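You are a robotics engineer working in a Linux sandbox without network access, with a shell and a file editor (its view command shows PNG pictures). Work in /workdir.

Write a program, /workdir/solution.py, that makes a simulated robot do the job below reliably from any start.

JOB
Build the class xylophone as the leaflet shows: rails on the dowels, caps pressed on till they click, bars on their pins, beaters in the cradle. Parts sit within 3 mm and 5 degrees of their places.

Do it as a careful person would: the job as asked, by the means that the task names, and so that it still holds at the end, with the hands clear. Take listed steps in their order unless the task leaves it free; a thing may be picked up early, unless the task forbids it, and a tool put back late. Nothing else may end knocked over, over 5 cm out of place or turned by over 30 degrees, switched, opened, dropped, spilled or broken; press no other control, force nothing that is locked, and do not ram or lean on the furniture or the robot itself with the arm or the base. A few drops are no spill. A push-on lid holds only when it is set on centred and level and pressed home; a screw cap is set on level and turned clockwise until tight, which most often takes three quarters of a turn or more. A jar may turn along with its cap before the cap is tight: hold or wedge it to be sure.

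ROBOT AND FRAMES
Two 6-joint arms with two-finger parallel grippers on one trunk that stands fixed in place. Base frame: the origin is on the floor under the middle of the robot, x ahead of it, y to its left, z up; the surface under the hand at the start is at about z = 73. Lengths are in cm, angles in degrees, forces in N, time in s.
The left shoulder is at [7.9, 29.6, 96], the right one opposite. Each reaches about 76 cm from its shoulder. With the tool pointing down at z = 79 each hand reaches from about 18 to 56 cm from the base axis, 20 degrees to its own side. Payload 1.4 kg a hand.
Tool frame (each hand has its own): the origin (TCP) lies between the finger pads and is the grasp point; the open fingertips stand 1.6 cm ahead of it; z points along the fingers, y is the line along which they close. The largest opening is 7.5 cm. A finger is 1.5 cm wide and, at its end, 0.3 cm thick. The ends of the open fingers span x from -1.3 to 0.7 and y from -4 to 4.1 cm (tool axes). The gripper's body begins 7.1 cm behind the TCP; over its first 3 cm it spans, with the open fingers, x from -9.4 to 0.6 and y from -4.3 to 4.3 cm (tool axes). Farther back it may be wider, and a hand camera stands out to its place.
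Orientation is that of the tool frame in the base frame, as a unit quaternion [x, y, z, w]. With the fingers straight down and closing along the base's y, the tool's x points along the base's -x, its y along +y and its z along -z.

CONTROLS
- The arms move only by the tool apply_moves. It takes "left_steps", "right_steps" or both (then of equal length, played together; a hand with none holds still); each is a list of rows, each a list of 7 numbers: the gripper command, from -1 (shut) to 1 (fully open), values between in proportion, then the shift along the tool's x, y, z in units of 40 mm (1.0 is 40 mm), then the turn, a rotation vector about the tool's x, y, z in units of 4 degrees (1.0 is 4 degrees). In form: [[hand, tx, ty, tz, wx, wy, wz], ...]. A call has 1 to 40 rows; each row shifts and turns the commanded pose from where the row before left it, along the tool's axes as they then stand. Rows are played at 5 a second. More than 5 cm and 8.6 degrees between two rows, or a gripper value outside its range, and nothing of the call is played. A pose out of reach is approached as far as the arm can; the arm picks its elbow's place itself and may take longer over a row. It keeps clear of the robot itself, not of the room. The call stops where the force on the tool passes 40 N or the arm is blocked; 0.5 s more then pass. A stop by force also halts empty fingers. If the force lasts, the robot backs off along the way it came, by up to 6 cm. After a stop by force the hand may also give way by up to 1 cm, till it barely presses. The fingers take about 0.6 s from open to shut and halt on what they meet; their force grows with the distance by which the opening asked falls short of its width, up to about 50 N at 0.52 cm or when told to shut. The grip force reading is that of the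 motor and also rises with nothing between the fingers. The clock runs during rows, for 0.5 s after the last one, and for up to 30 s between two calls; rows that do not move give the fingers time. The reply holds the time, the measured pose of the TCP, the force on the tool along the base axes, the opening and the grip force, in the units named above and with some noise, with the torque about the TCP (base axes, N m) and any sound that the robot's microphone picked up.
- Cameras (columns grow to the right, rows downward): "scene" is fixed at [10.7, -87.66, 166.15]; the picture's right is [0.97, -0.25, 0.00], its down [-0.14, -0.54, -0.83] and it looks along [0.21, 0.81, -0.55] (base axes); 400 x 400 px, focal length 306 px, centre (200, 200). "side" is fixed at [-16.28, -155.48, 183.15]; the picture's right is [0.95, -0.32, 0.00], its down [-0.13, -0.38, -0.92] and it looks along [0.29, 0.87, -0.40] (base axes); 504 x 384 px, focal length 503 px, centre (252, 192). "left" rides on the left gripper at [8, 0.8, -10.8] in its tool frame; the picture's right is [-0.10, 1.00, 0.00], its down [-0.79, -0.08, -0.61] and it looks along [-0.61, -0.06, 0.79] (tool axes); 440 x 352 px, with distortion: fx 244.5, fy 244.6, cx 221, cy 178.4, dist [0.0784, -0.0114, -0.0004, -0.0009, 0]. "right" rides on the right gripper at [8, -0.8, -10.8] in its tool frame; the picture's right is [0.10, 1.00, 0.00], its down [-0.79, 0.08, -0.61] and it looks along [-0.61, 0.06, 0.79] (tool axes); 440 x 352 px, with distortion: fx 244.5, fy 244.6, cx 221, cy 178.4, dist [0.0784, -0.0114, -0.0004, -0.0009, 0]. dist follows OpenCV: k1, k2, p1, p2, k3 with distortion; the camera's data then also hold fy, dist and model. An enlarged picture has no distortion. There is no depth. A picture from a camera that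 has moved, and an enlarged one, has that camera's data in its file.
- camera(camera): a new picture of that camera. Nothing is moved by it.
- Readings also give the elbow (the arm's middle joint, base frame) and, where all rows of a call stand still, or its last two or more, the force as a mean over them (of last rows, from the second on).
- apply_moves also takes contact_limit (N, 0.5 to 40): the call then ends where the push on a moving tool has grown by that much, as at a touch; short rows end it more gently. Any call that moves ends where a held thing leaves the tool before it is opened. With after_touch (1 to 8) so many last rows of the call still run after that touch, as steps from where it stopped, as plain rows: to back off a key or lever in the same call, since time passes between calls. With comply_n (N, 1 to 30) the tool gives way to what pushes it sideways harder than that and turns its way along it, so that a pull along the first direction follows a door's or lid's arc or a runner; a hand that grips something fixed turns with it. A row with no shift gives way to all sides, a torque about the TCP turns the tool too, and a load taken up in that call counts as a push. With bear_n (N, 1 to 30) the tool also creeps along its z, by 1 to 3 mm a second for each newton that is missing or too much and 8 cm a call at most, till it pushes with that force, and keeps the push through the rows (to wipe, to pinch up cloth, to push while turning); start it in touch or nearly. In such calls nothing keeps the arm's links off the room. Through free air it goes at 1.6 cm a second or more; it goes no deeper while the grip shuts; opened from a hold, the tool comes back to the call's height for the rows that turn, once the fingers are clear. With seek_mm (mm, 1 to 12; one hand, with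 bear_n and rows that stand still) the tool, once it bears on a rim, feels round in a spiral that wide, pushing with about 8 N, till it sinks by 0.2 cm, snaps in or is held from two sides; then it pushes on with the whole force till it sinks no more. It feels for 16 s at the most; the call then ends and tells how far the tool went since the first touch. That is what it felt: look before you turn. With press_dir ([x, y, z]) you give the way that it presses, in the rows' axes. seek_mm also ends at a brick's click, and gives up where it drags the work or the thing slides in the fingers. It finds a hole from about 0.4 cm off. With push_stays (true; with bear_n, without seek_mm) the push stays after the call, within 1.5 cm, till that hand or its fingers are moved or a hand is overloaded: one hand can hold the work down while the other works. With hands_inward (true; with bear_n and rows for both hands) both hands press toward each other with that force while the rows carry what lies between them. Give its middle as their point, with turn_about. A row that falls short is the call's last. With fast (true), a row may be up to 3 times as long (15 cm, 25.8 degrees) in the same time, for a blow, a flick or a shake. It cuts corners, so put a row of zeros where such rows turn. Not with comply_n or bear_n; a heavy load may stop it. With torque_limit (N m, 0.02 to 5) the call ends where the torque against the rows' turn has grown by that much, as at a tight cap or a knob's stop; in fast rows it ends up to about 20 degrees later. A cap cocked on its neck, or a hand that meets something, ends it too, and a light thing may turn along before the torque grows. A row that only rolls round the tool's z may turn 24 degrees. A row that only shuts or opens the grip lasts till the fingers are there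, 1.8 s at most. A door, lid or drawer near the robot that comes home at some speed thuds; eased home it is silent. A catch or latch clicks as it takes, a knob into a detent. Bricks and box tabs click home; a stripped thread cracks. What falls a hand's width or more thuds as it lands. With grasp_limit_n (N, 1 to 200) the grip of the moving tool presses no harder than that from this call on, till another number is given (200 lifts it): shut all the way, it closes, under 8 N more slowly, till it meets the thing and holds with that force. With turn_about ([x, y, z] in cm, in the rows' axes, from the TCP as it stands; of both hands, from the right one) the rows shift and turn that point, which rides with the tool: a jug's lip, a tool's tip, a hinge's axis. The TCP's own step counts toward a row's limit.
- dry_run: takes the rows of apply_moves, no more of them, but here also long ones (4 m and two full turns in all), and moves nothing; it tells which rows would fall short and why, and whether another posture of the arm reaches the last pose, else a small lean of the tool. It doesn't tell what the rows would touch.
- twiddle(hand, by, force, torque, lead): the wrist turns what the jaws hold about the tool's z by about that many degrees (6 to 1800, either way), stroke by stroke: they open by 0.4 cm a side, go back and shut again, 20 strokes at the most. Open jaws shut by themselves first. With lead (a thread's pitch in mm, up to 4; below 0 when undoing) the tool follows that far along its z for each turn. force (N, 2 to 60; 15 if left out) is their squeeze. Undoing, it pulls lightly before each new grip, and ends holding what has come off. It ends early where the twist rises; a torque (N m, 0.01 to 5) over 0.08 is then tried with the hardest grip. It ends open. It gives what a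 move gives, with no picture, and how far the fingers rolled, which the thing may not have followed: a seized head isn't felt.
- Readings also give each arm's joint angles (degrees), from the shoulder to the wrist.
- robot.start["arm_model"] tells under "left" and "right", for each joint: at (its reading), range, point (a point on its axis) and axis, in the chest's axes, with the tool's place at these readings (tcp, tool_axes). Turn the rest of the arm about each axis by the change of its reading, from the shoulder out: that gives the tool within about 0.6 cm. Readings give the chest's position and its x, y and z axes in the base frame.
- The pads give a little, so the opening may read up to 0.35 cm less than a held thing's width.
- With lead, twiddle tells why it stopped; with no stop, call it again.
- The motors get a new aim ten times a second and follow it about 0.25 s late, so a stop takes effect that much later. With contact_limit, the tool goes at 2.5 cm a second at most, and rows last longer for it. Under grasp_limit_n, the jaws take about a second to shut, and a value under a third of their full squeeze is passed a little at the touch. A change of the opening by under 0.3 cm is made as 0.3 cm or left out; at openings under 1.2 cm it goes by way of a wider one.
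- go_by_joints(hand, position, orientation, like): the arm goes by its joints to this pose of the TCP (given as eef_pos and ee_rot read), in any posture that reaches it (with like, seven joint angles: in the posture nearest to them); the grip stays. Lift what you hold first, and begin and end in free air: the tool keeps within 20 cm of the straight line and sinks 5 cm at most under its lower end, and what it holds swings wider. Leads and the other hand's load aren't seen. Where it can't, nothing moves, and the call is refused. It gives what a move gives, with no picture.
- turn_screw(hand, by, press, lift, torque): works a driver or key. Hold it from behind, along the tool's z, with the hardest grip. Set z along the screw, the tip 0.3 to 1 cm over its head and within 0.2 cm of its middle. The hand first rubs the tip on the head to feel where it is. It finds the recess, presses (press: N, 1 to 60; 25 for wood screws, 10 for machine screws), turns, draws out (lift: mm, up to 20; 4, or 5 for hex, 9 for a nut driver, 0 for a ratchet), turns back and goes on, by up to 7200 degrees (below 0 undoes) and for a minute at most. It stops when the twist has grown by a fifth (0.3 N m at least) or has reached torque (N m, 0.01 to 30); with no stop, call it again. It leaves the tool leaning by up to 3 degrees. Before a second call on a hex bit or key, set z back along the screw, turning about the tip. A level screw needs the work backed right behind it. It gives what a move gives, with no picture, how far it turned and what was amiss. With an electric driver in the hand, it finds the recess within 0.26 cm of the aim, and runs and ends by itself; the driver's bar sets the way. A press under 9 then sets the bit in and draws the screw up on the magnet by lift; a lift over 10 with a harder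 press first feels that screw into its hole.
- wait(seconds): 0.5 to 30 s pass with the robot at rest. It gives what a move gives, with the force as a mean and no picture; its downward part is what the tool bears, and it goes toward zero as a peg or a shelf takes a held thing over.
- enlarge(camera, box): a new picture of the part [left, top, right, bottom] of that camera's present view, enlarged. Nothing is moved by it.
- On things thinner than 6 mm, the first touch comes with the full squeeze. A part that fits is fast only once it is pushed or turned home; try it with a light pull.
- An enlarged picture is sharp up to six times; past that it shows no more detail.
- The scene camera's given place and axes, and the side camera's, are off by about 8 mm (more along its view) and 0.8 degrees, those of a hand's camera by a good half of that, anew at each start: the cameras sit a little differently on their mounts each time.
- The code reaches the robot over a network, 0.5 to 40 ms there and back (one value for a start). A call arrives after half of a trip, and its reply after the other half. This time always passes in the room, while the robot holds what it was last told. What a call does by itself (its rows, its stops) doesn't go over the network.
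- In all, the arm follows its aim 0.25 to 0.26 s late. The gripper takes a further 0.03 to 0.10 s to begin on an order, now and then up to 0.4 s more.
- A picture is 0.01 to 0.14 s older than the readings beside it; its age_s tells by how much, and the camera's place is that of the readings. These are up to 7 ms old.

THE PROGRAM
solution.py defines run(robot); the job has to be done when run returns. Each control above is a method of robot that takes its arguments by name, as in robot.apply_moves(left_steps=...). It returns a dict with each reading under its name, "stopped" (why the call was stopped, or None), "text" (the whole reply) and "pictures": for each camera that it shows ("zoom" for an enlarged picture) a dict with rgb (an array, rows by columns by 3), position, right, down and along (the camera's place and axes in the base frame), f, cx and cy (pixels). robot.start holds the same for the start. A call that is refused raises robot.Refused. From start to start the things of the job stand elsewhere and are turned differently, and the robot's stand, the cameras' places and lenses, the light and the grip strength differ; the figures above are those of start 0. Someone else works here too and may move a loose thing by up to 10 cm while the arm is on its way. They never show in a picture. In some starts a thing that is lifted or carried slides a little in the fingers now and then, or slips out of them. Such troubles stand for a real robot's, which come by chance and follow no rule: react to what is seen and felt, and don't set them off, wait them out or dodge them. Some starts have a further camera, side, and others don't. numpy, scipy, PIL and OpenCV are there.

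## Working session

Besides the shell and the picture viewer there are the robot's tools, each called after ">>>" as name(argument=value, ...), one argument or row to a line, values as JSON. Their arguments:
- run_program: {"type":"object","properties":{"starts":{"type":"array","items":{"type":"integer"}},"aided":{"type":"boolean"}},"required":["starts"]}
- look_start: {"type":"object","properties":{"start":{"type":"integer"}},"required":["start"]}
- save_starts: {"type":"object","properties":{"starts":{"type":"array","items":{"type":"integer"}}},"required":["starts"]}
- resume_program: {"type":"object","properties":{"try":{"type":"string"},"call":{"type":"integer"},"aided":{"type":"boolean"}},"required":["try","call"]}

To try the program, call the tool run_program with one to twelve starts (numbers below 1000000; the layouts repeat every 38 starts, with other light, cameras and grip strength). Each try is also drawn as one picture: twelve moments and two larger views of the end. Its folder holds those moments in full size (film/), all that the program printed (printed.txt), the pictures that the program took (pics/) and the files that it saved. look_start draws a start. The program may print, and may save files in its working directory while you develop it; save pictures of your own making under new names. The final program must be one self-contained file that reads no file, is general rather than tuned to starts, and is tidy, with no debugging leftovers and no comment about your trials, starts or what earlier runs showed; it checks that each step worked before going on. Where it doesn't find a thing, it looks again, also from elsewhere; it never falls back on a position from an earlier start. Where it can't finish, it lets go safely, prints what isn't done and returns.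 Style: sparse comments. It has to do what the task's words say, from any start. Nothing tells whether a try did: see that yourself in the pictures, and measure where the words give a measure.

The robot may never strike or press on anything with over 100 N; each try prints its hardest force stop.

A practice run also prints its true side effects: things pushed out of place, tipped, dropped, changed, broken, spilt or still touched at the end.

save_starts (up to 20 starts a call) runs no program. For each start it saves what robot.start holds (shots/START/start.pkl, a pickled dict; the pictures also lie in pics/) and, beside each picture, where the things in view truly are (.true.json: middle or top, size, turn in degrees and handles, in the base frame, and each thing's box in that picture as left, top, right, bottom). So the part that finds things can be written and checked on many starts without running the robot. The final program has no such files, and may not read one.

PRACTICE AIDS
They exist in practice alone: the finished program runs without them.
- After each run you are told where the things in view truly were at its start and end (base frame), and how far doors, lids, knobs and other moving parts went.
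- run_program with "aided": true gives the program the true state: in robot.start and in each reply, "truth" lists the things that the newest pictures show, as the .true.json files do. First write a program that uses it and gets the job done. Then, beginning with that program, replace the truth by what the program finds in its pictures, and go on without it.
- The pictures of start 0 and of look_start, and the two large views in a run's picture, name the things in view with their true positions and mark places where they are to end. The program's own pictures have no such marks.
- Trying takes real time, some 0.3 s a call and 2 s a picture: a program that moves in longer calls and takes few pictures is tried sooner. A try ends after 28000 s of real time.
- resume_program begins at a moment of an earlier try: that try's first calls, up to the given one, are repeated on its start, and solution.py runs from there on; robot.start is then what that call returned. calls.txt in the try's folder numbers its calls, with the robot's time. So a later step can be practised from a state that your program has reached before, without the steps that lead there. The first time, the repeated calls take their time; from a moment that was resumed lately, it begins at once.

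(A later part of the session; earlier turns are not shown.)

```bash
cd /workdir && cat src/e_kit.py; cat dev/dbg.py; cat dev/replay.py
```

```text
# ---------------------------------------------------------------- the parts and where they are

TABLE = 73.0
PITCHES = np.r_[-50:-35:2.5, -35:35:5, 35:51:2.5] * DEG
PAD = 1.25


def spins(axis, degrees):
    return np.array([pose(R=rot(axis * a * DEG)) for a in degrees])


def stances(poses, *degrees):
    """Poses, each with how far a part may be rolled, tipped and turned from it."""
    return [(T, degrees) for T in poses]


class Grips(namedtuple("Grips", "pose width square cost spares")):
    """One grip or many: the tool's pose in the part's axes, the width pinched, whether the pads lie flat on the part,
    what speaks against it, and how far each finger stands off before it shuts."""

    def only(self, which):
        return Grips(*(column[which] for column in self))


class Part:
    """A part: T is its pose (None while unknown), mark its plainest spot, patch the size of what shows in its colour.

    ups are its own directions that can point up on a flat top, and stances the turns from which it is looked for.
    rests are the ways to let it go on a flat top, the most useful first.
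    pinches lists where the fingers may close on it: middle, axis, width, how far past they reach, and a cost;
    spare is how far each stands off it before.
    guide is the height over its place at which it meets its pins or dowels; keys are the points that meet them.
    """

    def __init__(self, kind):
        self.kind, self.T, self.last, self.hint, self.fitted = kind, None, None, (0.5, None), False
        self.turns, self.rolls, self.colour, self.spare = spins(Z, (0, 180)), None, "red", 0.75
        if kind == "rail":
            self.shape, self.keys, self.mark = rail_shape(), np.outer((1, -1), X * RAIL_HOLE), Z * RAIL_TOP / 2
            self.pinches = [(np.array([i * PIN_PITCH, 0, 2.3]), X, PIN_PITCH + 0.38, 0.6, cost)
                            for i, cost in ((0, 0.5), (1, 0.1), (-1, 0.1), (2, 0.2), (-2, 0.2))]
            self.guide, self.patch, self.spare = DOWEL_TOP - WALL_TOP, (33.5, 1.14), 0.5
            self.ups = spins(X, (0, 90, -90, 113, -113, 135, -135))[:, 2, :3]
            self.stances = stances(spins(X, (0, 90, -90)), 0, 0, 2) + stances(spins(X, (30, -30, 120, -120)), 20, 4, 2)
            rests = [spins(X, (20, -20, 35, -35)), spins(X, (90, -90)), spins(X, (100, -100)),
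                     spins(X, (130, -130))]
        elif kind == "cap":
            self.shape, self.keys, self.mark = cap_shape(), np.zeros((1, 3)), Z * CAP_TOP / 2
            self.turns, self.rolls = spins(Z, range(0, 360, 15)), Z
            self.pinches = [(apply(T, (x, 0, z)), T[:3, 1], 1.56, 0.55, cost) for T in self.turns[:12]
                            for x, z, cost in ((0, 0.85, 0), (0.25, 1.25, 1.5), (-0.25, 1.25, 1.5))]
            self.pinches.append((self.mark, Z, CAP_TOP, 0.45, 0.5))
            self.guide, self.patch, self.colour = DOWEL_TOP - WALL_TOP - RAIL_TOP, (1.56, 1.56), "black"
            self.ups = [Z, X, -X, -Z]
            sideways = spins(Z, range(0, 360, 90)) @ spins(Y, [90])
            self.stances = stances(spins(Y, (0, 180)), 0, 0, 0) + stances(sideways, 0, 0, 25)
            rests = [spins(Y, (angle, -angle)) for angle in (20, 90, 112)] + [spins(Y, [180])]
        elif kind == "beater":
            self.shape, self.keys, self.mark = beater_shape(), np.outer((1, -1), X * 7.5), X * BEATER_HEAD
            self.turns, self.rolls = spins(X, (0, 10, -10, 20, -20)), X
            self.pinches = [(X * x, Y, 1.1, 0.62, 0.03 * abs(x - 2)) for x in (2, -1, -4, 5)]
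            self.guide, self.patch = 1.0, (2.4, 2.4)
            self.ups, rests = [Z, rot(Y * 1.9 * DEG) @ Z], []
            self.stances = stances(spins(Z, range(0, 360, 40)), 0, 8, 14)
        else:
            length = bar_length(BARS.index(kind))
            self.shape, self.keys = bar_shape(BARS.index(kind)), np.outer((1, -1), X * 0.553 * length / 2)
            self.mark = Z * BAR_TOP / 2
            self.pinches = [(self.mark + X * x, axis, width, 0.25, 0.25 * abs(x))
                            for x in (0, 2, -2, 4.5, -4.5) for axis, width in ((Y, 2.48), (Z, BAR_TOP))]
            self.guide, self.patch, self.colour = PIN_TOP - FELT_TOP, (length, 2.48), kind
            self.ups = [Z, Y, -Y, -Z]
            self.stances = stances(spins(X, (0, 90)), 0, 0, 3) + stances(spins(X, (20, -20, 60, -60)), 14, 14, 3)
            rests = [spins(X, (25, -25, 50, -50)), spins(Y, (80, -80)), spins(X, (90, -90)), spins(X, [180])]
        self.shades = [self.colour] + ["felt"] * (self.colour == "red")
        self.name = kind + " bar" if kind in BARS else kind
        points = np.vstack([s.edges[:, 0] for s in self.shape])
        self.cloud = points[np.unique(np.rint(points / 0.5), axis=0, return_index=True)[1]]
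        self.soles = self.cloud[self.cloud[:, 2] < 1.45]
        if kind == "cap":
            self.soles = self.mark + 0.79 * np.r_[np.eye(3), -np.eye(3)]
        self.rests = [np.array([self.lying(T) for T in way]) for way in [spins(Y, [-1.9 * (kind == "beater")])] + rests]

    @property
    def firm(self):
        return self.fitted and self.kind in ("rail", "cap")

    def lose(self, near=None):
        self.last = apply(self.T, self.mark) if near is None else near
        self.T, self.hint, self.fitted = None, (0.5, None), False

    def misses(self, T, target):
        """How far its keys are, when it is at T, from theirs at the target."""
        return apply(T, self.keys) - apply(target, self.keys)

    def seated(self, target, lift=0.45):
        """Pins and dowels leave no room for small misses, but a beater can lie anywhere along its notches."""
        miss = self.misses(self.T, target)
        play = (0.45, 0.22) if self.kind == "beater" else 0.6
        return (np.abs(miss[:, :2]) < play).all() and miss[:, 2].max() < lift

    def about(self, T, turn):
        """T turned about the part's mark, in its own axes."""
        return T @ pose(self.mark) @ pose(R=rot(turn)) @ pose(-self.mark)

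    def lying(self, T):
        """The pose with T's tilt that it gets when it is tipped over its lowest point on a flat top."""
        yaw = np.arctan2(-T[0, 1], T[1, 1]) if self.kind == "cap" else yaw_of(T) * (T[2, 0] ** 2 < 0.9)
        R = rot(-Z * yaw) @ T[:3, :3]
        lowest = self.cloud[(self.cloud @ R[2]).argmin()]
        return pose(lowest * (1, 1, 0) - R @ lowest, R)

    def tilt(self, T):
        """The turn, in its own axes, that would lay it as on a flat top."""
        return np.cross(max(self.ups, key=lambda up: up @ T[2, :3]), T[2, :3])

    def settled(self, T):
        """Where it comes to lie when it is let go at T on a flat top."""
        pivot, up = pose(self.cloud[(self.cloud @ T[2, :3]).argmin()]), T[2, :3]
        turns = [unit(np.cross(other, up)) * np.arccos(min(other @ up, 1)) for other in self.ups]
        poses = [T @ pivot @ pose(R=rot(turn)) @ inv(pivot) for turn in sorted(turns, key=np.linalg.norm)]
        return next((P for P in poses if apply(P, self.mark)[2] < apply(T, self.mark)[2] + 0.01), T)

    def level(self, T):
        return np.linalg.norm(self.tilt(T)) < 3 * DEG

    def upright(self, T):
        return self.level(T) and T[2, 2] > 0.9

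    def unsteady(self, relief, poses):
        """What speaks against it lying at these poses: a half that hangs in the air, or points sunk in something."""
        soles = self.soles[::1 + len(self.soles) // 70]
        gaps = relief.gaps(poses, soles[:, None], 0.1)
        air = np.maximum(*(gaps[:, (soles[:, 0] - 0.4 * self.mark[0]) * half > -0.6].min(1) for half in (1, -1)))
        sunk = np.clip(-gaps - 0.15, 0, 1.5)
        return 0.1 * (np.clip(air - 0.15, 0, 2) + sunk.max(1)) + 0.3 * sunk.mean(1)

    def unrolled(self, T):
        """T with a round part's y laid level."""
        if self.kind == "beater":
            return self.about(T, -X * np.arctan2(T[2, 1], T[2, 2]))
        return self.about(T, Z * np.arctan2(T[2, 1], T[2, 0])) if self.kind == "cap" and abs(T[2, 2]) < 0.99 else T

    def doubt(self, T):
        """How far off a pose at which it was seen may be."""
        turn = 8 if self.kind == "cap" else 3
        return spread((0.3, 0.3, 0.08), (0.5, 0.5, turn)) if self.level(T) else spread(0.2, (4, turn, turn), T)

    def askew(self, up):
        """Further pinches: aslant on a cap on its side, across a rolled part, on an upturned rail's flanks."""
        if self.kind == "cap":
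            angles = [a for a in range(15, 180, 15) if a != 90 and abs(up[2]) < 0.3]
            return [(self.mark, rot(up * a * DEG) @ Z, 2.1, 0.45, 2) for a in angles]
        if self.kind == "beater" or min(abs(up[1:])) < 0.26 and (self.kind != "rail" or up[2] > 0.5):
            return []
        y = unit(np.cross(up, X))
        corners = np.vstack([s.corners for s in self.shape[:2]]) - self.mark
        across, heights = corners @ y, corners @ unit(up - up[0] * X)
        depth = -min(heights[side * across > (side * across).max() - 0.1].max() for side in (1, -1))
        middle = self.mark + y * (across.max() + across.min()) / 2
        ways = [(middle, y, np.ptp(across), np.clip(depth + 0.25, 0.25, 0.9))]
        ways += [(self.mark, Y, 1.8, 0.1)] * (self.kind == "rail" and bool(up[2] < -0.6))
        return [(middle + X * i * PIN_PITCH, *way, 1 + 0.3 * abs(i)) for middle, *way in ways for i in (0, 1, -1)]

    def grips(self, T):
        """The grips that pinch it when it lies at T."""
        grips, up = [], T[2, :3]
        pinches = self.pinches + self.askew(up)
        for (k, (middle, axis, width, depth, cost)), sign in itertools.product(enumerate(pinches), (1, -1)):
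            if abs(axis @ up) < 0.3 or k >= len(self.pinches):
                y = sign * axis
                down = unit((up @ y) * y - up)
                for pitch in PITCHES:
                    z = rot(-y * pitch) @ down
                    pad = middle - down * (0.35 * np.cos(pitch) + 0.6 * abs(np.sin(pitch)) - depth)
                    grip = pose(pad - PAD * z, np.c_[np.cross(y, z), y, z])
                    if self.kind == "rail" and axis is X and apply(grip, FINGER_END)[:, 2].min() <= 1.3:
                        continue
                    if self.kind != "rail" or axis is X or abs(z[0]) < 0.3:
                        grips.append((grip, width, k < len(self.pinches), cost + 2 * abs(axis @ up), (0.1, 0.1)))
        return Grips(*map(np.array, zip(*grips or [(T, 1, False, np.inf, (0, 0))])))


def finger_cloud(backs):
    """Points on a finger, so far back from its end, with its pad at y = 0."""
    points = []
    for back in backs:
        far, thick = -0.65 - 0.75 * back, max(0.3 + 0.18 * back, 0.46 * back - 0.5)
        for share in np.linspace(0, 1, 5 + int(1.5 * back)):
            points += [(0.62 + share * (far - 0.7), y, 1.6 - back) for y in (0, thick * (1 - 0.7 * share))]
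    return np.array(points)


FINGER_END, MIRROR = finger_cloud(np.r_[0:3:0.4]), np.array([[(1, 1, 1)], [(1, -1, 1)]])


@functools.lru_cache
def hand_cloud(gap, ends=True):
    """Points on the fingers, the gripper's body and its camera, in the tool's axes."""
    fingers = (finger_cloud(np.r_[0 if ends else 3:9:0.75]) + Y * gap / 2) * MIRROR
    body = itertools.product(np.linspace(-9.4, 1, 8), np.linspace(-5, 5, 7), (-7, -11, -16))
    camera = np.array(list(itertools.product((-2.4, -0.8, 0.8, 2.4), (-3, -1.5, 0, 1.5, 3), (0.3, -2.6))))
    return np.vstack([*fingers, list(body), camera @ rot(-Y * 38 * DEG).T + (8, 0, -10.8)])


class Relief:
    """How high a scene reaches over each spot of the table; the hand is to pass it by the clearance."""

    CELL, CORNER, SIZE = 0.1, np.array([5, -75]), np.array([950, 1500])

    def __init__(self, scene, clearance=0.6):
        self.tops, self.clearance = {0: np.zeros(self.SIZE, np.float32)}, clearance
        for solid, T in ((solid, T) for solids, T in scene for solid in solids):
            cells = self.cells(apply(T, solid.corners))
            area = tuple(map(slice, cells.min(0), cells.max(0) + 1))
            x, y = (index * self.CELL + corner for index, corner in zip(np.ogrid[area], self.CORNER))
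            top, bottom = np.inf, -np.inf
            for a, b, c, d in solid.planes @ inv(T):
                height = (a * x + d + b * y).astype(np.float32) / np.float32(-c if abs(c) > 1e-6 else -1e-6)
                top, bottom = (np.minimum(top, height), bottom) if c > -1e-6 else (top, np.maximum(bottom, height))
            self.tops[0][area] = np.maximum(self.tops[0][area], np.where(top > bottom, top, 0))

    def cells(self, points):
        return np.clip(np.rint((points[..., :2] - self.CORNER) / self.CELL).astype(int), 0, self.SIZE - 1)

    def gaps(self, poses, points, margin=0):
        """For each pose, how far these points stay over all that lies within the margin around them."""
        if margin not in self.tops:
            self.tops[margin] = cv2.dilate(self.tops[0], np.ones((2 * round(margin / self.CELL) + 1,) * 2))
        P = points.reshape(-1, 3) @ np.swapaxes(poses[..., :3, :3], -1, -2) + poses[..., None, :3, 3]
        gaps = P[..., 2] - self.tops[margin][tuple(np.moveaxis(self.cells(P), -1, 0))]
        return gaps.reshape(poses.shape[:-2] + points.shape[:-1]).min(-1)


class Kit:
    """The box on its board (T), and the parts. leeway scales the margins that are kept from what stands around."""

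    def __init__(self):
        self.T, self.box, self.board, self.leeway = None, box_shape(), board_shape(), 2
        self.parts = [Part(kind) for kind in ("rail",) * 2 + ("cap",) * 4 + BARS + ("beater",) * 2]

    def steps(self):
        """The leaflet's steps, in order: the kind of part and its place in the box's axes."""
        for a, b in (DOWELS[:2], DOWELS[2:]):
            yield "rail", flat((a[0] + b[0]) / 2, 0, WALL_TOP, np.arctan2(a[1] - b[1], a[0] - b[0]))
        for x, y in DOWELS:
            yield "cap", flat(x, y, WALL_TOP + RAIL_TOP)
        for i, colour in enumerate(BARS):
            yield colour, flat(MIDDLE, (3.5 - i) * BAR_PITCH, WALL_TOP + FELT_TOP)
        for x in NOTCHES:
            yield "beater", flat(x, 0, CRADLE_AXIS, -90 * DEG)

    def landmarks(self):
        """What stands firmly enough to tell where a camera is."""
        return [(self.box + self.board, self.T)] + [(p.shape, p.T) for p in self.parts if p.firm]

    def others(self, *but):
        return [(p.shape, p.T) for p in self.parts if p.T is not None and not p.firm and p not in but]

    def obstacles(self, but=None):
        return self.landmarks() + self.others(but) + [(surroundings(self.leeway), self.T)]

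    def likely(self, part, T, eye):
        """What a rough pose seen from eye may stand for: the part lying level on something, or leaning on something."""
        relief, tilt, poses = Relief(self.obstacles(part)), part.tilt(T), []
        if np.linalg.norm(tilt) < 20 * DEG:
            level, slides = part.about(T, tilt), np.arange(-2, 2, 0.03)
            slid = np.array([shifted(level, unit(apply(T, part.mark) - eye) * slide) for slide in slides])
            gaps = np.abs(relief.gaps(slid, part.soles)) + part.unsteady(relief, slid)
            if gaps.min() < 0.12:
                poses.append(slid[(gaps + 0.03 * np.abs(slides)).argmin()])
        ground = apply(T, part.cloud)[:, 2] - relief.gaps(T, part.cloud[:, None], 0.3)
        return poses + [T] * bool(np.ptp(ground) > 0.3 and not (poses and part.level(T)))

    def rests(self, part, point):
        """A beater's pose on the board's rest, if its head is about at that point."""
        poses = [self.T @ flat(0, side * REST_Y, REST_AXIS) for side in (1, -1)] * (part.kind == "beater")
        return [T for T in poses if np.linalg.norm((apply(T, part.mark) - point)[:2]) < 3.5]

    def spots(self, part, rest):
        """Poses at which the part can be let go at this tilt: on the bare board, or a rail across the box."""
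        grid = itertools.product(np.arange(-17, 8, 3), np.arange(-33, 34, 3), np.arange(-180, 180, 30) * DEG)
        spots, cloud = np.array([flat(x, y, 0, yaw) for x, y, yaw in grid]), part.cloud[::5]
        points = np.einsum("nij,kj->nki", spots[:, :2, :3], np.r_[cloud, apply(rest, cloud)]) + spots[:, None, :2, 3]
        edge = 0.8 if part.kind == "rail" else 2.0
        free = (np.abs(points - (-4.3, 0)) < (16.5 - edge, 38 - edge)).all((1, 2))
        free &= (np.abs(points) > (12.3, 18.3)).any(2).all(1)
        spots, points = spots[free], points[free]
        others = [apply(inv(self.T) @ p.T, p.cloud)[:, :2] for p in self.parts if p.T is not None and p is not part]
        spots = spots[cKDTree(np.vstack(others + [(0, 0)])).query(points, distance_upper_bound=2)[0].min(1) > 1.5]
        if part.kind == "rail" and rest[2, 2] > -0.3:
            spots = np.vstack([spots, flat(MIDDLE, 0, WALL_TOP, 90 * DEG) @ part.turns])
        return self.T @ spots @ rest
import pickle,time,traceback,os
np.set_printoptions(precision=2,suppress=True,linewidth=200)
SN=open('snaps.pkl','wb');LOG=open('log.txt','w');STATE=dict(t=0,n=0,calls=0,truth={},last=[]);SAVE=[]
def log(*a):
    print('[%d %.0f]'%(STATE['calls'],STATE['t']),*a,file=LOG,flush=True)
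class Spy:
    def __init__(s,r): s.r=r;s.start=r.start;s.Refused=r.Refused;s.take(r.start)
    def take(s,r):
        STATE['t']=r.get('time',STATE['t'])
        if r.get('truth'): STATE['last']=r['truth']
        odd={k:v for k,v in r.items() if not k.startswith(('left_','right_','chest','time','text','pictures','truth','arm_model')) and 'times; it has' not in k and 'joints allow' not in k and 'head pan' not in k and not(k=='stopped' and v is None)}
        odd.pop('stops so far',0)
        if odd: log('   REPLY',odd)
    def __getattr__(s,n):
        f=getattr(s.r,n)
        def g(**k):
            STATE['calls']+=1;r=f(**k);s.take(r);return r
        return g
def d6(d): return '%s %s'%(d[:3],d[3:]/DEG)
def overlay(pic,C,group,others,im=None,col=(0,255,0)):
    im=np.ascontiguousarray(pic.rgb[:,:,::-1]).copy() if im is None else im
    V=inv(C);P,n,st=outline(pic,[(a,V@T) for a,T in group],[(a,V@T) for a,T in others],5)
    for (u,v),k in zip(pic.project(P),st.any(1)): cv2.circle(im,(int(u*8+.5),int(v*8+.5)),4,col if k else (255,255,0),-1,cv2.LINE_AA,3)
    return im
def tr(part,T):
    """truth minus estimate of the part's middle"""
    lo=np.min([s.low for s in part.shape],0);hi=np.max([s.high for s in part.shape],0);c=apply(T,(lo+hi)/2)
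    ts=[t for t in STATE['last'] if part.kind in t['name'].split()]
    if not ts: return ''
    t=min(ts,key=lambda t:np.linalg.norm(np.array(t['centre'])-c))
    return 'truth-est %s yaw %.0f/%.1f tilt %s'%(np.array(t['centre'])-c,t['yaw'],yaw_of(T)/DEG,t['tilt'])
def wrapm(cls,name):
    def deco(f):
        old=getattr(cls,name)
        setattr(cls,name,lambda s,*a,**k:f(old,s,*a,**k))
    return deco
_Match=Match
class Match(_Match):
    def __init__(s,*a):
        _Match.__init__(s,*a);STATE['match']=s
@wrapm(Eyes,'find_arm')
def _(old,s,arm,pics):
    snap=pickle.dumps(dict(truth=STATE['last'],call=STATE['calls'],side=arm.side,cal=(arm.cal.x,arm.cal.P),q=arm.q,eye=arm.eye,gap=arm.gap,grip=arm.grip,holds=s.kit.parts.index(arm.holds) if arm.holds else None,kit=s.kit.T,parts=[(p.T,p.fitted) for p in s.kit.parts],pics=[(p.f,p.centre,p.read[:3,3]) for p in pics]));SN.write(snap);SN.flush()
    T=arm.T;ok=old(s,arm,pics);m=STATE['match']
    log('  reg',arm.hand[0],'OK' if ok else 'FAIL','%.2f/%d'%(m.share,m.count),d6(diff(arm.T,T)),'sd',np.sqrt(np.diag(arm.cal.doubt(arm.q)))[:3]);STATE['pics']=pics
    if not ok: shot(s,arm,pics,None,None,'regfail')
    return ok
def shot(s,arm,pics,part,T,tag):
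    ims=[]
    for p in pics:
        im=overlay(p,arm.T@arm.eye,s.kit.landmarks(),s.hand(arm,arm.T)+s.kit.others(arm.holds))
        if part: im=overlay(p,arm.T@arm.eye,[(part.shape,T)],s.kit.landmarks()+s.kit.others(part,arm.holds)+s.hand(arm,arm.T,False),im,(255,0,255))
        ims.append(im)
    im=np.hstack(ims);n='%04d_%s'%(STATE['calls'],tag);cv2.putText(im,n,(4,345),0,.5,(0,255,255),1);cv2.imwrite('v'+n+'.jpg',im)
@wrapm(Eyes,'see_lying')
def _(old,s,arm,part,*a,**k):
    T=part.T;STATE['shares']=[];ok=old(s,arm,part,*a,**k);F=T if part.T is None else part.T
    log('  see lying',part.kind,'%d'%ok,STATE['shares'][:1],STATE.pop('det',''),d6(diff(F,T)),'box',apply(inv(s.kit.T),F[:3,3]),'tilt %.1f'%(np.arccos(min(1,F[2,2]))/DEG),tr(part,F));shot(s,arm,STATE['pics'],part,F,'lying_'+part.kind)
    return ok
@wrapm(Eyes,'see_held')
def _(old,s,arm,tg):
    G=arm.grip;part=arm.holds;STATE['shares']=[];ok=old(s,arm,tg);F=arm.T@inv(arm.grip)
    log('  see held',part.kind,'%d'%ok,STATE['shares'],d6(diff(F,arm.T@inv(G))),'box',apply(inv(s.kit.T),F[:3,3]),'tilt %.1f'%(np.arccos(min(1,F[2,2]))/DEG));shot(s,arm,STATE['pics'],part,F,'held_'+part.kind)
    return ok
STATE['shares']=[]
@wrapm(Eyes,'match')
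def _(old,s,*a):
    r=old(s,*a);STATE['shares'].append(round(float(r[1]),2));return r
@wrapm(Eyes,'detect')
def _(old,s,arm,pics,part):
    T,sure=old(s,arm,pics,part)
    if sure>.55:
        log('  detect',part.kind,'%.2f'%sure,'box',apply(inv(s.kit.T),T[:3,3]),'up',T[2,:3],tr(part,T))
        if STATE.get('looks',0)>=6: shot(s,arm,pics[:1],part,T,'det_'+part.kind)
    return T,sure
@wrapm(Arm,'note')
def _(old,s,r):
    old(s,r);s.force=np.array(r.get(s.hand+'_mean force',r[s.hand+'_ft_force']))
@wrapm(Arm,'step')
def _(old,s,goal,*a):
    q=s.q;old(s,goal,*a);log('     step z %.2f'%s.T[2,3],d6(diff(s.T,goal)),'F',s.force.round(0),'| aim',(s.aim-q)/DEG,'went',(s.q-q)/DEG)
@wrapm(Arm,'bear')
def _(old,s,f,*a):
    old(s,f,*a);log('     bear',f,s.T[:3,3],'F',s.force,'gap',s.gap,'CLICK' if s.clicked else '')
@wrapm(Arm,'fingers')
def _(old,s,o):
    old(s,o);log('  fingers %.2f -> %.2f'%(o,s.gap))
@wrapm(Job,'choose')
def _(old,s,*a):
    t0=time.process_time();part,m=old(s,*a)
    T=part.T@m.grip.pose;log('PICK',part.kind,m.arm.hand,'at',part.T[:3,3],'up',part.T[2,:3],'pitch %.0f yaw %.0f cost %.1f open %.1f+%.1f'%(np.arcsin(-T[2,0])/DEG,np.arctan2(-T[0,1],T[1,1])/DEG,m.cost,m.grip.width,m.grip.spares.sum()),'to',m.target[:3,3],'up',m.target[2,:3],'cpu %.0f'%(time.process_time()-t0));return part,m
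@wrapm(Job,'put_on')
def _(old,s,arm,T):
    log('PUT',arm.holds.kind,apply(inv(s.kit.T),T[:3,3]));return old(s,arm,T)
@wrapm(Job,'set_down')
def _(old,s,arm,T):
    log('SET',arm.holds.kind,apply(inv(s.kit.T),T[:3,3]));STATE['notes'].append('set%d'%(np.arccos(min(1,T[2,2]))/DEG+.5));return old(s,arm,T)
STATE['notes']=[]
def _ti(s,*a):
    Exception.__init__(s,*a);log('TROUBLE',*a);STATE['notes'].append('[%d %s]'%(STATE['calls'],str(a[0]).replace('the ','')[:46]))
Trouble.__init__=_ti
@wrapm(Job,'look_at')
def _(old,s,p,*a,**k):
    log('LOOK',apply(inv(s.kit.T),p),*a);old(s,p,*a,**k);STATE['looks']=STATE.get('looks',0)+1;log('   missing',[q.kind for q in s.kit.parts if q.T is None])
@wrapm(Part,'lose')
def _(old,s,*a):
    log('LOSE',s.kind);STATE['notes'].append('lose '+s.kind);old(s,*a)
@wrapm(Eyes,'find_camera')
def _(old,s,arm):
    r=old(s,arm);log('eye',arm.hand,'%.2f'%r[0],d6(diff(r[1],arm.mount)));return r
@wrapm(Job,'fit')
def _(old,s,kind,place):
    STATE['notes'].append(kind[:3]+'@%d'%STATE['calls']);return old(s,kind,place)
@wrapm(Job,'stays')
def _(old,s,part):
    log('STAYS?',part.kind);r=old(s,part)
    if not r: STATE['notes'].append('OFF '+part.kind)
    return r
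@wrapm(Job,'build')
def _(old,s):
    try: old(s)
    except Trouble: raise
    except Exception: print('CRASH',traceback.format_exc(-1)[-330:]);log(traceback.format_exc());raise
_run=run
def run(robot):
    t0=time.time()
    try: _run(Spy(robot))
    except Exception: print('CRASH',traceback.format_exc(-1)[-330:]);log(traceback.format_exc())
    finally: print(' '.join(STATE['notes']),'| looks',STATE.get('looks'),'real %.0f'%(time.time()-t0))
JL=open('joints.txt','w')
@wrapm(Arm,'note')
def _(old,s,r):
    q=s.q;old(s,r);h=s.hand+'_'
    if q is not None: JL.write(' '.join('%.5f'%v for v in np.r_[STATE['calls'],s.side,r['time'],s.holds is not None,q,s.aim,s.q,r[h+'ft_force'],r[h+'moment'],r[h+'joint angles'],r[h+'eef_pos'],r[h+'ee_rot']])+'\n');JL.flush()
"""rebuilds the state at each look of a run"""
import os;os.environ['OMP_NUM_THREADS']='1'
import sys,glob,json,pickle,time
sys.path.insert(0,'/workdir/dev')
from load import *
load(globals(),'z')
from PIL import Image
np.set_printoptions(precision=2,suppress=True,linewidth=200)
class Run:
    def __init__(s,name):
        s.d=d=glob.glob('/workdir/runs/%s*/'%name)[0];s.snaps=[];f=open(d+'snaps.pkl','rb')
        while True:
            try: s.snaps.append(pickle.load(f))
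            except Exception: break
        calls=[int(l.split()[0]) for l in open(d+'calls.txt') if 'enlarge' in l]
        s.files=dict(zip(calls,sorted(glob.glob(d+'pics/*_zoom.png'),key=lambda f:int(os.path.basename(f).split('_')[0]))))
    def pic(s,c):
        f=s.files[c];j=json.load(open(f[:-3]+'json'));j['rgb']=np.array(Image.open(f).convert('RGB'));return Picture(j)
    def at(s,call,reg=True):
        return s.make([x for x in s.snaps if x['call']<=call][-1],reg)
    def make(s,x,reg=True):
        kit=Kit();kit.T=x['kit']
        for p,(T,fit) in zip(kit.parts,x['parts']): p.T,p.fitted=T,fit
        a=Arm.__new__(Arm);a.side=x['side'];a.hand='left' if a.side>0 else 'right';a.cal=Calibration(a.side);a.cal.x,a.cal.P=(v.copy() for v in x['cal'])
        a.q,a.eye,a.gap,a.grip=x['q'],x['eye'],x['gap'],x['grip'];a.opening=a.gap;a.holds=None if x['holds'] is None else kit.parts[x['holds']]
        n=len(x['pics']);pics=[s.pic(c) for c in range(x['call']-n+1,x['call']+1)]
        for p,(f,c,_) in zip(pics,x['pics']): p.f,p.centre=f,c
        def photo(point=None,zoom=1.):
            w=pics[0]
            if point is None: return w
            uv=w.project(apply(inv(a.T@a.eye),point));c=x['call']+1
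            while c in s.files:
                z=s.pic(c);c+=1
                if abs(z.f/w.f-zoom)<.3 and np.abs(z.project(apply(inv(a.T@a.eye),point))-z.size/2).max()<100: return z
            half=w.size/2/zoom;m=np.clip(uv+.5,half,w.size-half);o=m-half
            rgb=cv2.warpAffine(w.rgb,np.array([[zoom,0,(.5-o[0])*zoom-.5],[0,zoom,(.5-o[1])*zoom-.5]]),tuple(map(int,w.size)),flags=cv2.INTER_CUBIC)
            cx,cy=(w.centre+.5-o)*zoom
            return Picture(dict(rgb=rgb,f=w.f*zoom,cx=cx,cy=cy,position=w.read[:3,3],right=w.read[:3,0],down=w.read[:3,1],along=w.read[:3,2]))
        a.photo=photo;e=Eyes(kit)
        if reg: e.find_arm(a,pics)
        return e,a,pics
def overlay(pic,C,group,others,im=None,col=(0,255,0)):
    im=np.ascontiguousarray(pic.rgb[:,:,::-1]).copy() if im is None else im
    V=inv(C);P,n,st=outline(pic,[(a,V@T) for a,T in group],[(a,V@T) for a,T in others],5)
    for (u,v),k in zip(pic.project(P),st.any(1)): cv2.circle(im,(int(u*8+.5),int(v*8+.5)),4,col if k else (255,255,0),-1,cv2.LINE_AA,3)
    return im
def sheet(ims,cols,out='/workdir/tmp/a.png',scale=1):
    ims=list(ims);ims+=[ims[0]*0]*(-len(ims)%cols);im=np.vstack([np.hstack(ims[i:i+cols]) for i in range(0,len(ims),cols)]);cv2.imwrite(out,cv2.resize(im,None,fx=scale,fy=scale,interpolation=cv2.INTER_AREA))
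```

```bash
cd /workdir && cat src/b_model.py; cat dev/t5.py; cat dev/t4.py; ls runs/032_start472 runs/032_start472/pics | head -40
```

```text
# ---------------------------------------------------------------- the kit's shapes
# Each part's origin is the middle of its underside. The box's x runs from its cradle to its far wall.

BARS = ("red", "orange", "yellow", "green", "teal", "blue", "purple", "pink")
COLOURS = dict(
    wood=(228, 203, 152), box=(94, 56, 17), table=(152, 157, 152), felt=(161, 25, 29), brass=(175, 135, 80),
    black=(33, 28, 19), red=(200, 42, 27), orange=(248, 140, 40), yellow=(220, 180, 17), green=(52, 168, 84),
    teal=(22, 148, 144), blue=(42, 108, 205), purple=(102, 58, 156), pink=(250, 135, 178), hand=(38, 30, 17),
    paper=(200, 200, 195))
# The range of hue, and the least saturation and brightness.
HUES = dict(red=(-12, 14, 0.55, 0.3), orange=(18, 35, 0.45, 0.7), yellow=(42, 58, 0.55, 0.5),
            green=(105, 155, 0.3, 0.25), teal=(162, 198, 0.35, 0.25), blue=(203, 240, 0.3, 0.25),
            purple=(250, 295, 0.3, 0.25), pink=(315, 350, 0.15, 0.5), wood=(25, 55, 0.2, 0.55))


class Solid:
    """A convex solid: its planes, and points along its edges with the two faces that meet there."""

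    def __init__(self, corners, colour, shade=1.0):
        corners = np.asarray(corners, float)
        hull = ConvexHull(corners)
        _, first, face = np.unique(hull.equations.round(4) + 0.0, axis=0, return_index=True, return_inverse=True)
        self.planes, face = hull.equations[first], face.ravel()
        self.corners, self.colour, self.rgb = corners, colour, shade * np.array(COLOURS[colour], float)
        self.low, self.high = corners.min(0), corners.max(0)
        self.middle = (self.low + self.high) / 2
        self.radius = np.linalg.norm(corners - self.middle, axis=1).max()
        rows = []
        for i, k in itertools.product(range(len(face)), range(3)):
            j = hull.neighbors[i, k]
            if j > i and face[j] != face[i]:
                a, b = corners[np.delete(hull.simplices[i], k)]
                length = np.linalg.norm(b - a)
                n = int(np.ceil(length / 0.12))
                along = a + (np.arange(n)[:, None] + 0.5) / n * (b - a)
                rest = np.r_[(b - a) / n, self.planes[face[i], :3], self.planes[face[j], :3]]
                rows.append(np.c_[along, np.tile(rest, (n, 1))])
        self.edges = np.vstack(rows).reshape(-1, 4, 3)


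def block(xs, ys, zs, colour):
    return Solid(list(itertools.product(xs, ys, zs)), colour)


def turned(x, y, profile, colour, shade=1.0, sides=16):
    """A solid of revolution about an upright axis; profile lists (radius, z)."""
    a = np.arange(sides) * 2 * np.pi / sides
    return Solid(np.vstack([np.c_[x + r * np.cos(a), y + r * np.sin(a), z + 0 * a] for r, z in profile]), colour, shade)


def hole(x, y, z, radius, colour):
    return turned(x, y, [(radius, z - 0.01), (radius, z + 0.004)], colour, 0.35)


def lengthwise(profile, colour):
    return Solid(turned(0, 0, profile, colour).corners[:, [2, 0, 1]], colour)


WALL_TOP, DOWEL_TOP, RAIL_TOP, FELT_TOP, PIN_TOP, BAR_TOP, CAP_TOP = 4.0, 6.2, 1.15, 1.42, 3.07, 1.1, 1.6
BOARD_THICKNESS, BAR_PITCH, PIN_PITCH, RAIL_HOLE, MIDDLE = 1.2, 3.2, 3.21, 15.72, 4.24
DOWELS = [(MIDDLE + row * (4.015 + end * 0.972), end * 15.695) for row in (1, -1) for end in (1, -1)]
NOTCHES, CRADLE_AXIS, REST_Y, REST_AXIS, BEATER_HEAD = (-5.98, -9.18), 2.65, 40.2, 1.9, 10.05
PLATE = block((-15, 17.2), (-48, 48), (83, 86.5), "hand")


def box_shape():
    solids = [block((-10.8, 10.8), (-16.75, 16.75), (0, 0.75), "box")]
    solids += [block(xs, (-14.7, 14.7), (0.75, WALL_TOP), "box") for xs in ((-2.35, -1.85), (10.3, 10.8))]
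    solids += [turned(x, y, [(0.4, WALL_TOP), (0.4, 6.0), (0.27, DOWEL_TOP)], "wood") for x, y in DOWELS]
    teeth = (-10.68, -10.68, -10.08, -9.88), (-8.48, -8.28, -6.88, -6.68), (-5.28, -5.08, -4.48, -4.48)
    for end in (1, -1):
        solids.append(block((-2.35, 10.8), (14.7 * end, 16.75 * end), (0.75, WALL_TOP), "box"))
        ys = (7.1 * end, 7.9 * end)
        solids.append(block((-10.68, -4.48), ys, (0.75, 2.1), "box"))
        for a, b, c, d in teeth:
            profile = ((a, 2.1), (a, 2.7), (b, 3.1), (c, 3.1), (d, 2.7), (d, 2.1))
            solids.append(Solid([(x, y, z) for x, z in profile for y in ys], "box"))
    return solids


def board_shape():
    """The board, with the rests for the beaters and the stops at the box's corners."""
    solids = [block((-20.8, 12.2), (-42.5, 42.5), (-BOARD_THICKNESS, 0), "wood")]
    for i, j in itertools.product((1, -1), repeat=2):
        solids += [block((7.1 * i, 7.9 * i), (y * j, (y + 0.6) * j), (0, 2.4), "wood") for y in (38.9, 40.9)]
        solids.append(block((7.1 * i, 7.9 * i), (39.5 * j, 40.9 * j), (0, 1.35), "wood"))
        solids.append(block((10.93 * i, 11.69 * i), (13.75 * j, 16.76 * j), (0, 0.7), "wood"))
        solids.append(block((7.98 * i, 11.69 * i), (16.76 * j, 17.51 * j), (0, 0.7), "wood"))
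    return solids


@functools.lru_cache
def surroundings(leeway):
    """The table, and the space behind the board in which the leaflet stands."""
    leaflet = [(x + lean * z, side * (21 + leeway), z) for x, lean in ((16.5 - leeway, 0.36), (40, 0))
               for side in (1, -1) for z in (-BOARD_THICKNESS, 32)]
    return [block((-60, 60), (-90, 90), (-5, -BOARD_THICKNESS), "table"), Solid(leaflet, "paper")]


def rail_shape():
    solids = [block((-16.75, 16.75), (-0.9, 0.9), (0, RAIL_TOP), "wood"),
              block((-12.98, 12.98), (-0.57, 0.57), (RAIL_TOP, FELT_TOP), "felt")]
    solids += [hole(end * RAIL_HOLE, 0, RAIL_TOP, 0.47, "wood") for end in (1, -1)]
    pin = [(0.19, FELT_TOP), (0.19, 2.75), (0.1, PIN_TOP)]
    return solids + [turned((i - 3.5) * PIN_PITCH, 0, pin, "brass", sides=12) for i in range(8)]


def bar_length(i):
    return 17 - 5 * i / 7


def bar_shape(i):
    half = bar_length(i) / 2
    return [block((-half, half), (-1.24, 1.24), (0, BAR_TOP), BARS[i])] + [
        hole(end * 0.553 * half, 0, z, 0.3, BARS[i]) for end in (1, -1) for z in (BAR_TOP, 0.006)]


def cap_shape():
    profile = [(0.78, 0), (0.78, 1.28), (0.52, CAP_TOP)]
    return [turned(0, 0, profile, "black", sides=24), hole(0, 0, 0.006, 0.4, "black")]


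def beater_shape():
    ball = [(1.2 * np.sin(a), BEATER_HEAD - 1.2 * np.cos(a)) for a in np.linspace(0.3, np.pi - 0.15, 10)]
    return [lengthwise([(0.55, -9.25), (0.55, 9.15)], "wood"), lengthwise(ball, "red")]


def fingertips(gap):
    """The two finger ends, in the tool's axes."""
    corners = np.array([(0.58, 0, 1.6), (0.58, 0.27, 1.6), (-0.62, 0, 1.6), (-0.62, 0.1, 1.6),
                        (0.56, 0, -1.1), (0.56, 0.77, -1.1), (-2.65, 0, -1.1), (-2.65, 0.1, -1.1)])
    return [Solid((corners + (0, gap / 2, 0)) * (1, side, 1), "black") for side in (1, -1)]


@functools.lru_cache
def hand_shade(gap, tips=True):
    """What the hand hides from its camera, with a margin."""
    solids = [block((-9.4, 1.0), (-7, 7), (-12, -5.4), "hand")]
    for side in (1, -1):
        sections = [(-1.0, 0.65, -2.7, 0.87), (-7.0, 0.85, -7.0, 3.5)]
        for a, b in ([(1.7, 0.68, -0.72, 0.37), sections[0]], sections)[not tips:]:
            solids.append(Solid([(x, side * (gap / 2 + y), z) for z, near, far, thick in (a, b)
                                 for x in (near, far) for y in (-0.08, thick)], "hand"))
    return solids
from replay import *
r=Run('033_start472');e,a,_=r.at(115);kit=e.kit;part=a.holds;grip0=a.grip
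old=Run.__new__(Run);d='/workdir/runs/032_start472/'
calls=[int(l.split()[0]) for l in open(d+'calls.txt') if 'enlarge' in l]
old.files=dict(zip(calls,sorted(glob.glob(d+'pics/*_zoom.png'),key=lambda f:int(os.path.basename(f).split('_')[0]))))
st=pickle.load(open('/workdir/shots/16/start.pkl','rb'));p0=r.pic(115);mount=inv(fk(-1,a.q))@p0.read
tg=[T for T in kit.T@list(kit.steps())[0][1]@part.turns if (T[:3,0]@(a.T@inv(a.grip))[:3,0])>0][0]
for c in (149,155,167,178,193,206,218,230,271,276,287,299,309,320,334,347,389,395,407):
    pics=[old.pic(c-1),old.pic(c)];q=ik(-1,pics[0].read@inv(mount));a.cal.follow(a.q,q);a.q=q
    e.find_arm(a,pics)
    if c in(149,271,389): a.grip=inv(shifted(tg,Z*(a.T[2,3]-(tg@grip0)[2,3])))@a.T
    for k in range(3 if c in(149,271,389) else 1):
        T,sh=e.match(a,pics,part,a.T@inv(a.grip),spread((.5,.3,.5),(2,3,2),a.T) if c in(149,271,389) and k<2 else spread((0.08, 0.06, 0.08), (0.7, 1.2, 0.7), a.T));a.grip=inv(T)@a.T
    print(c,'%.2f'%sh,part.misses(T,tg).ravel(),'roll %.1f'%(np.arcsin(T[2,1])/DEG))
import glob,json,os,sys,numpy as np,cv2
d=glob.glob('/workdir/runs/'+sys.argv[1]+'*')[0];a,b,n=map(int,sys.argv[2:5])
calls=[int(l.split()[0]) for l in open(d+'/calls.txt') if 'enlarge' in l]
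fs=sorted(glob.glob(d+'/pics/*_zoom.png'),key=lambda f:int(os.path.basename(f).split('_')[0]))
wide=[(c,f) for c,f in zip(calls,fs) if a<=c<=b and json.load(open(f[:-3]+'json'))['f']<300]
wide=[wide[i] for i in np.unique(np.linspace(0,len(wide)-1,n).round().astype(int))];ims=[]
for c,f in wide:
    im=cv2.resize(cv2.imread(f)[:290],None,fx=.41,fy=.41,interpolation=cv2.INTER_AREA);cv2.putText(im,str(c),(2,14),0,.5,(0,255,255),2);ims.append(im)
ims+=[0*ims[0]]*(-len(ims)%7)
cv2.imwrite('/workdir/tmp/seq.jpg',np.vstack([np.hstack(ims[i:i+7]) for i in range(0,len(ims),7)]))
runs/032_start472:
calls.txt
film
film.png
pics
printed.txt
solution.py

runs/032_start472/pics:
000_left.json
000_left.png
000_right.json
000_right.png
000_scene.json
000_scene.png
000_side.json
000_side.png
011_zoom.json
011_zoom.png
015_zoom.json
015_zoom.png
021_zoom.json
021_zoom.png
022_zoom.json
022_zoom.png
024_zoom.json
024_zoom.png
029_zoom.json
029_zoom.png
030_zoom.json
030_zoom.png
035_zoom.json
035_zoom.png
036_zoom.json
036_zoom.png
042_zoom.json
042_zoom.png
045_zoom.json
045_zoom.png
051_zoom.json
```

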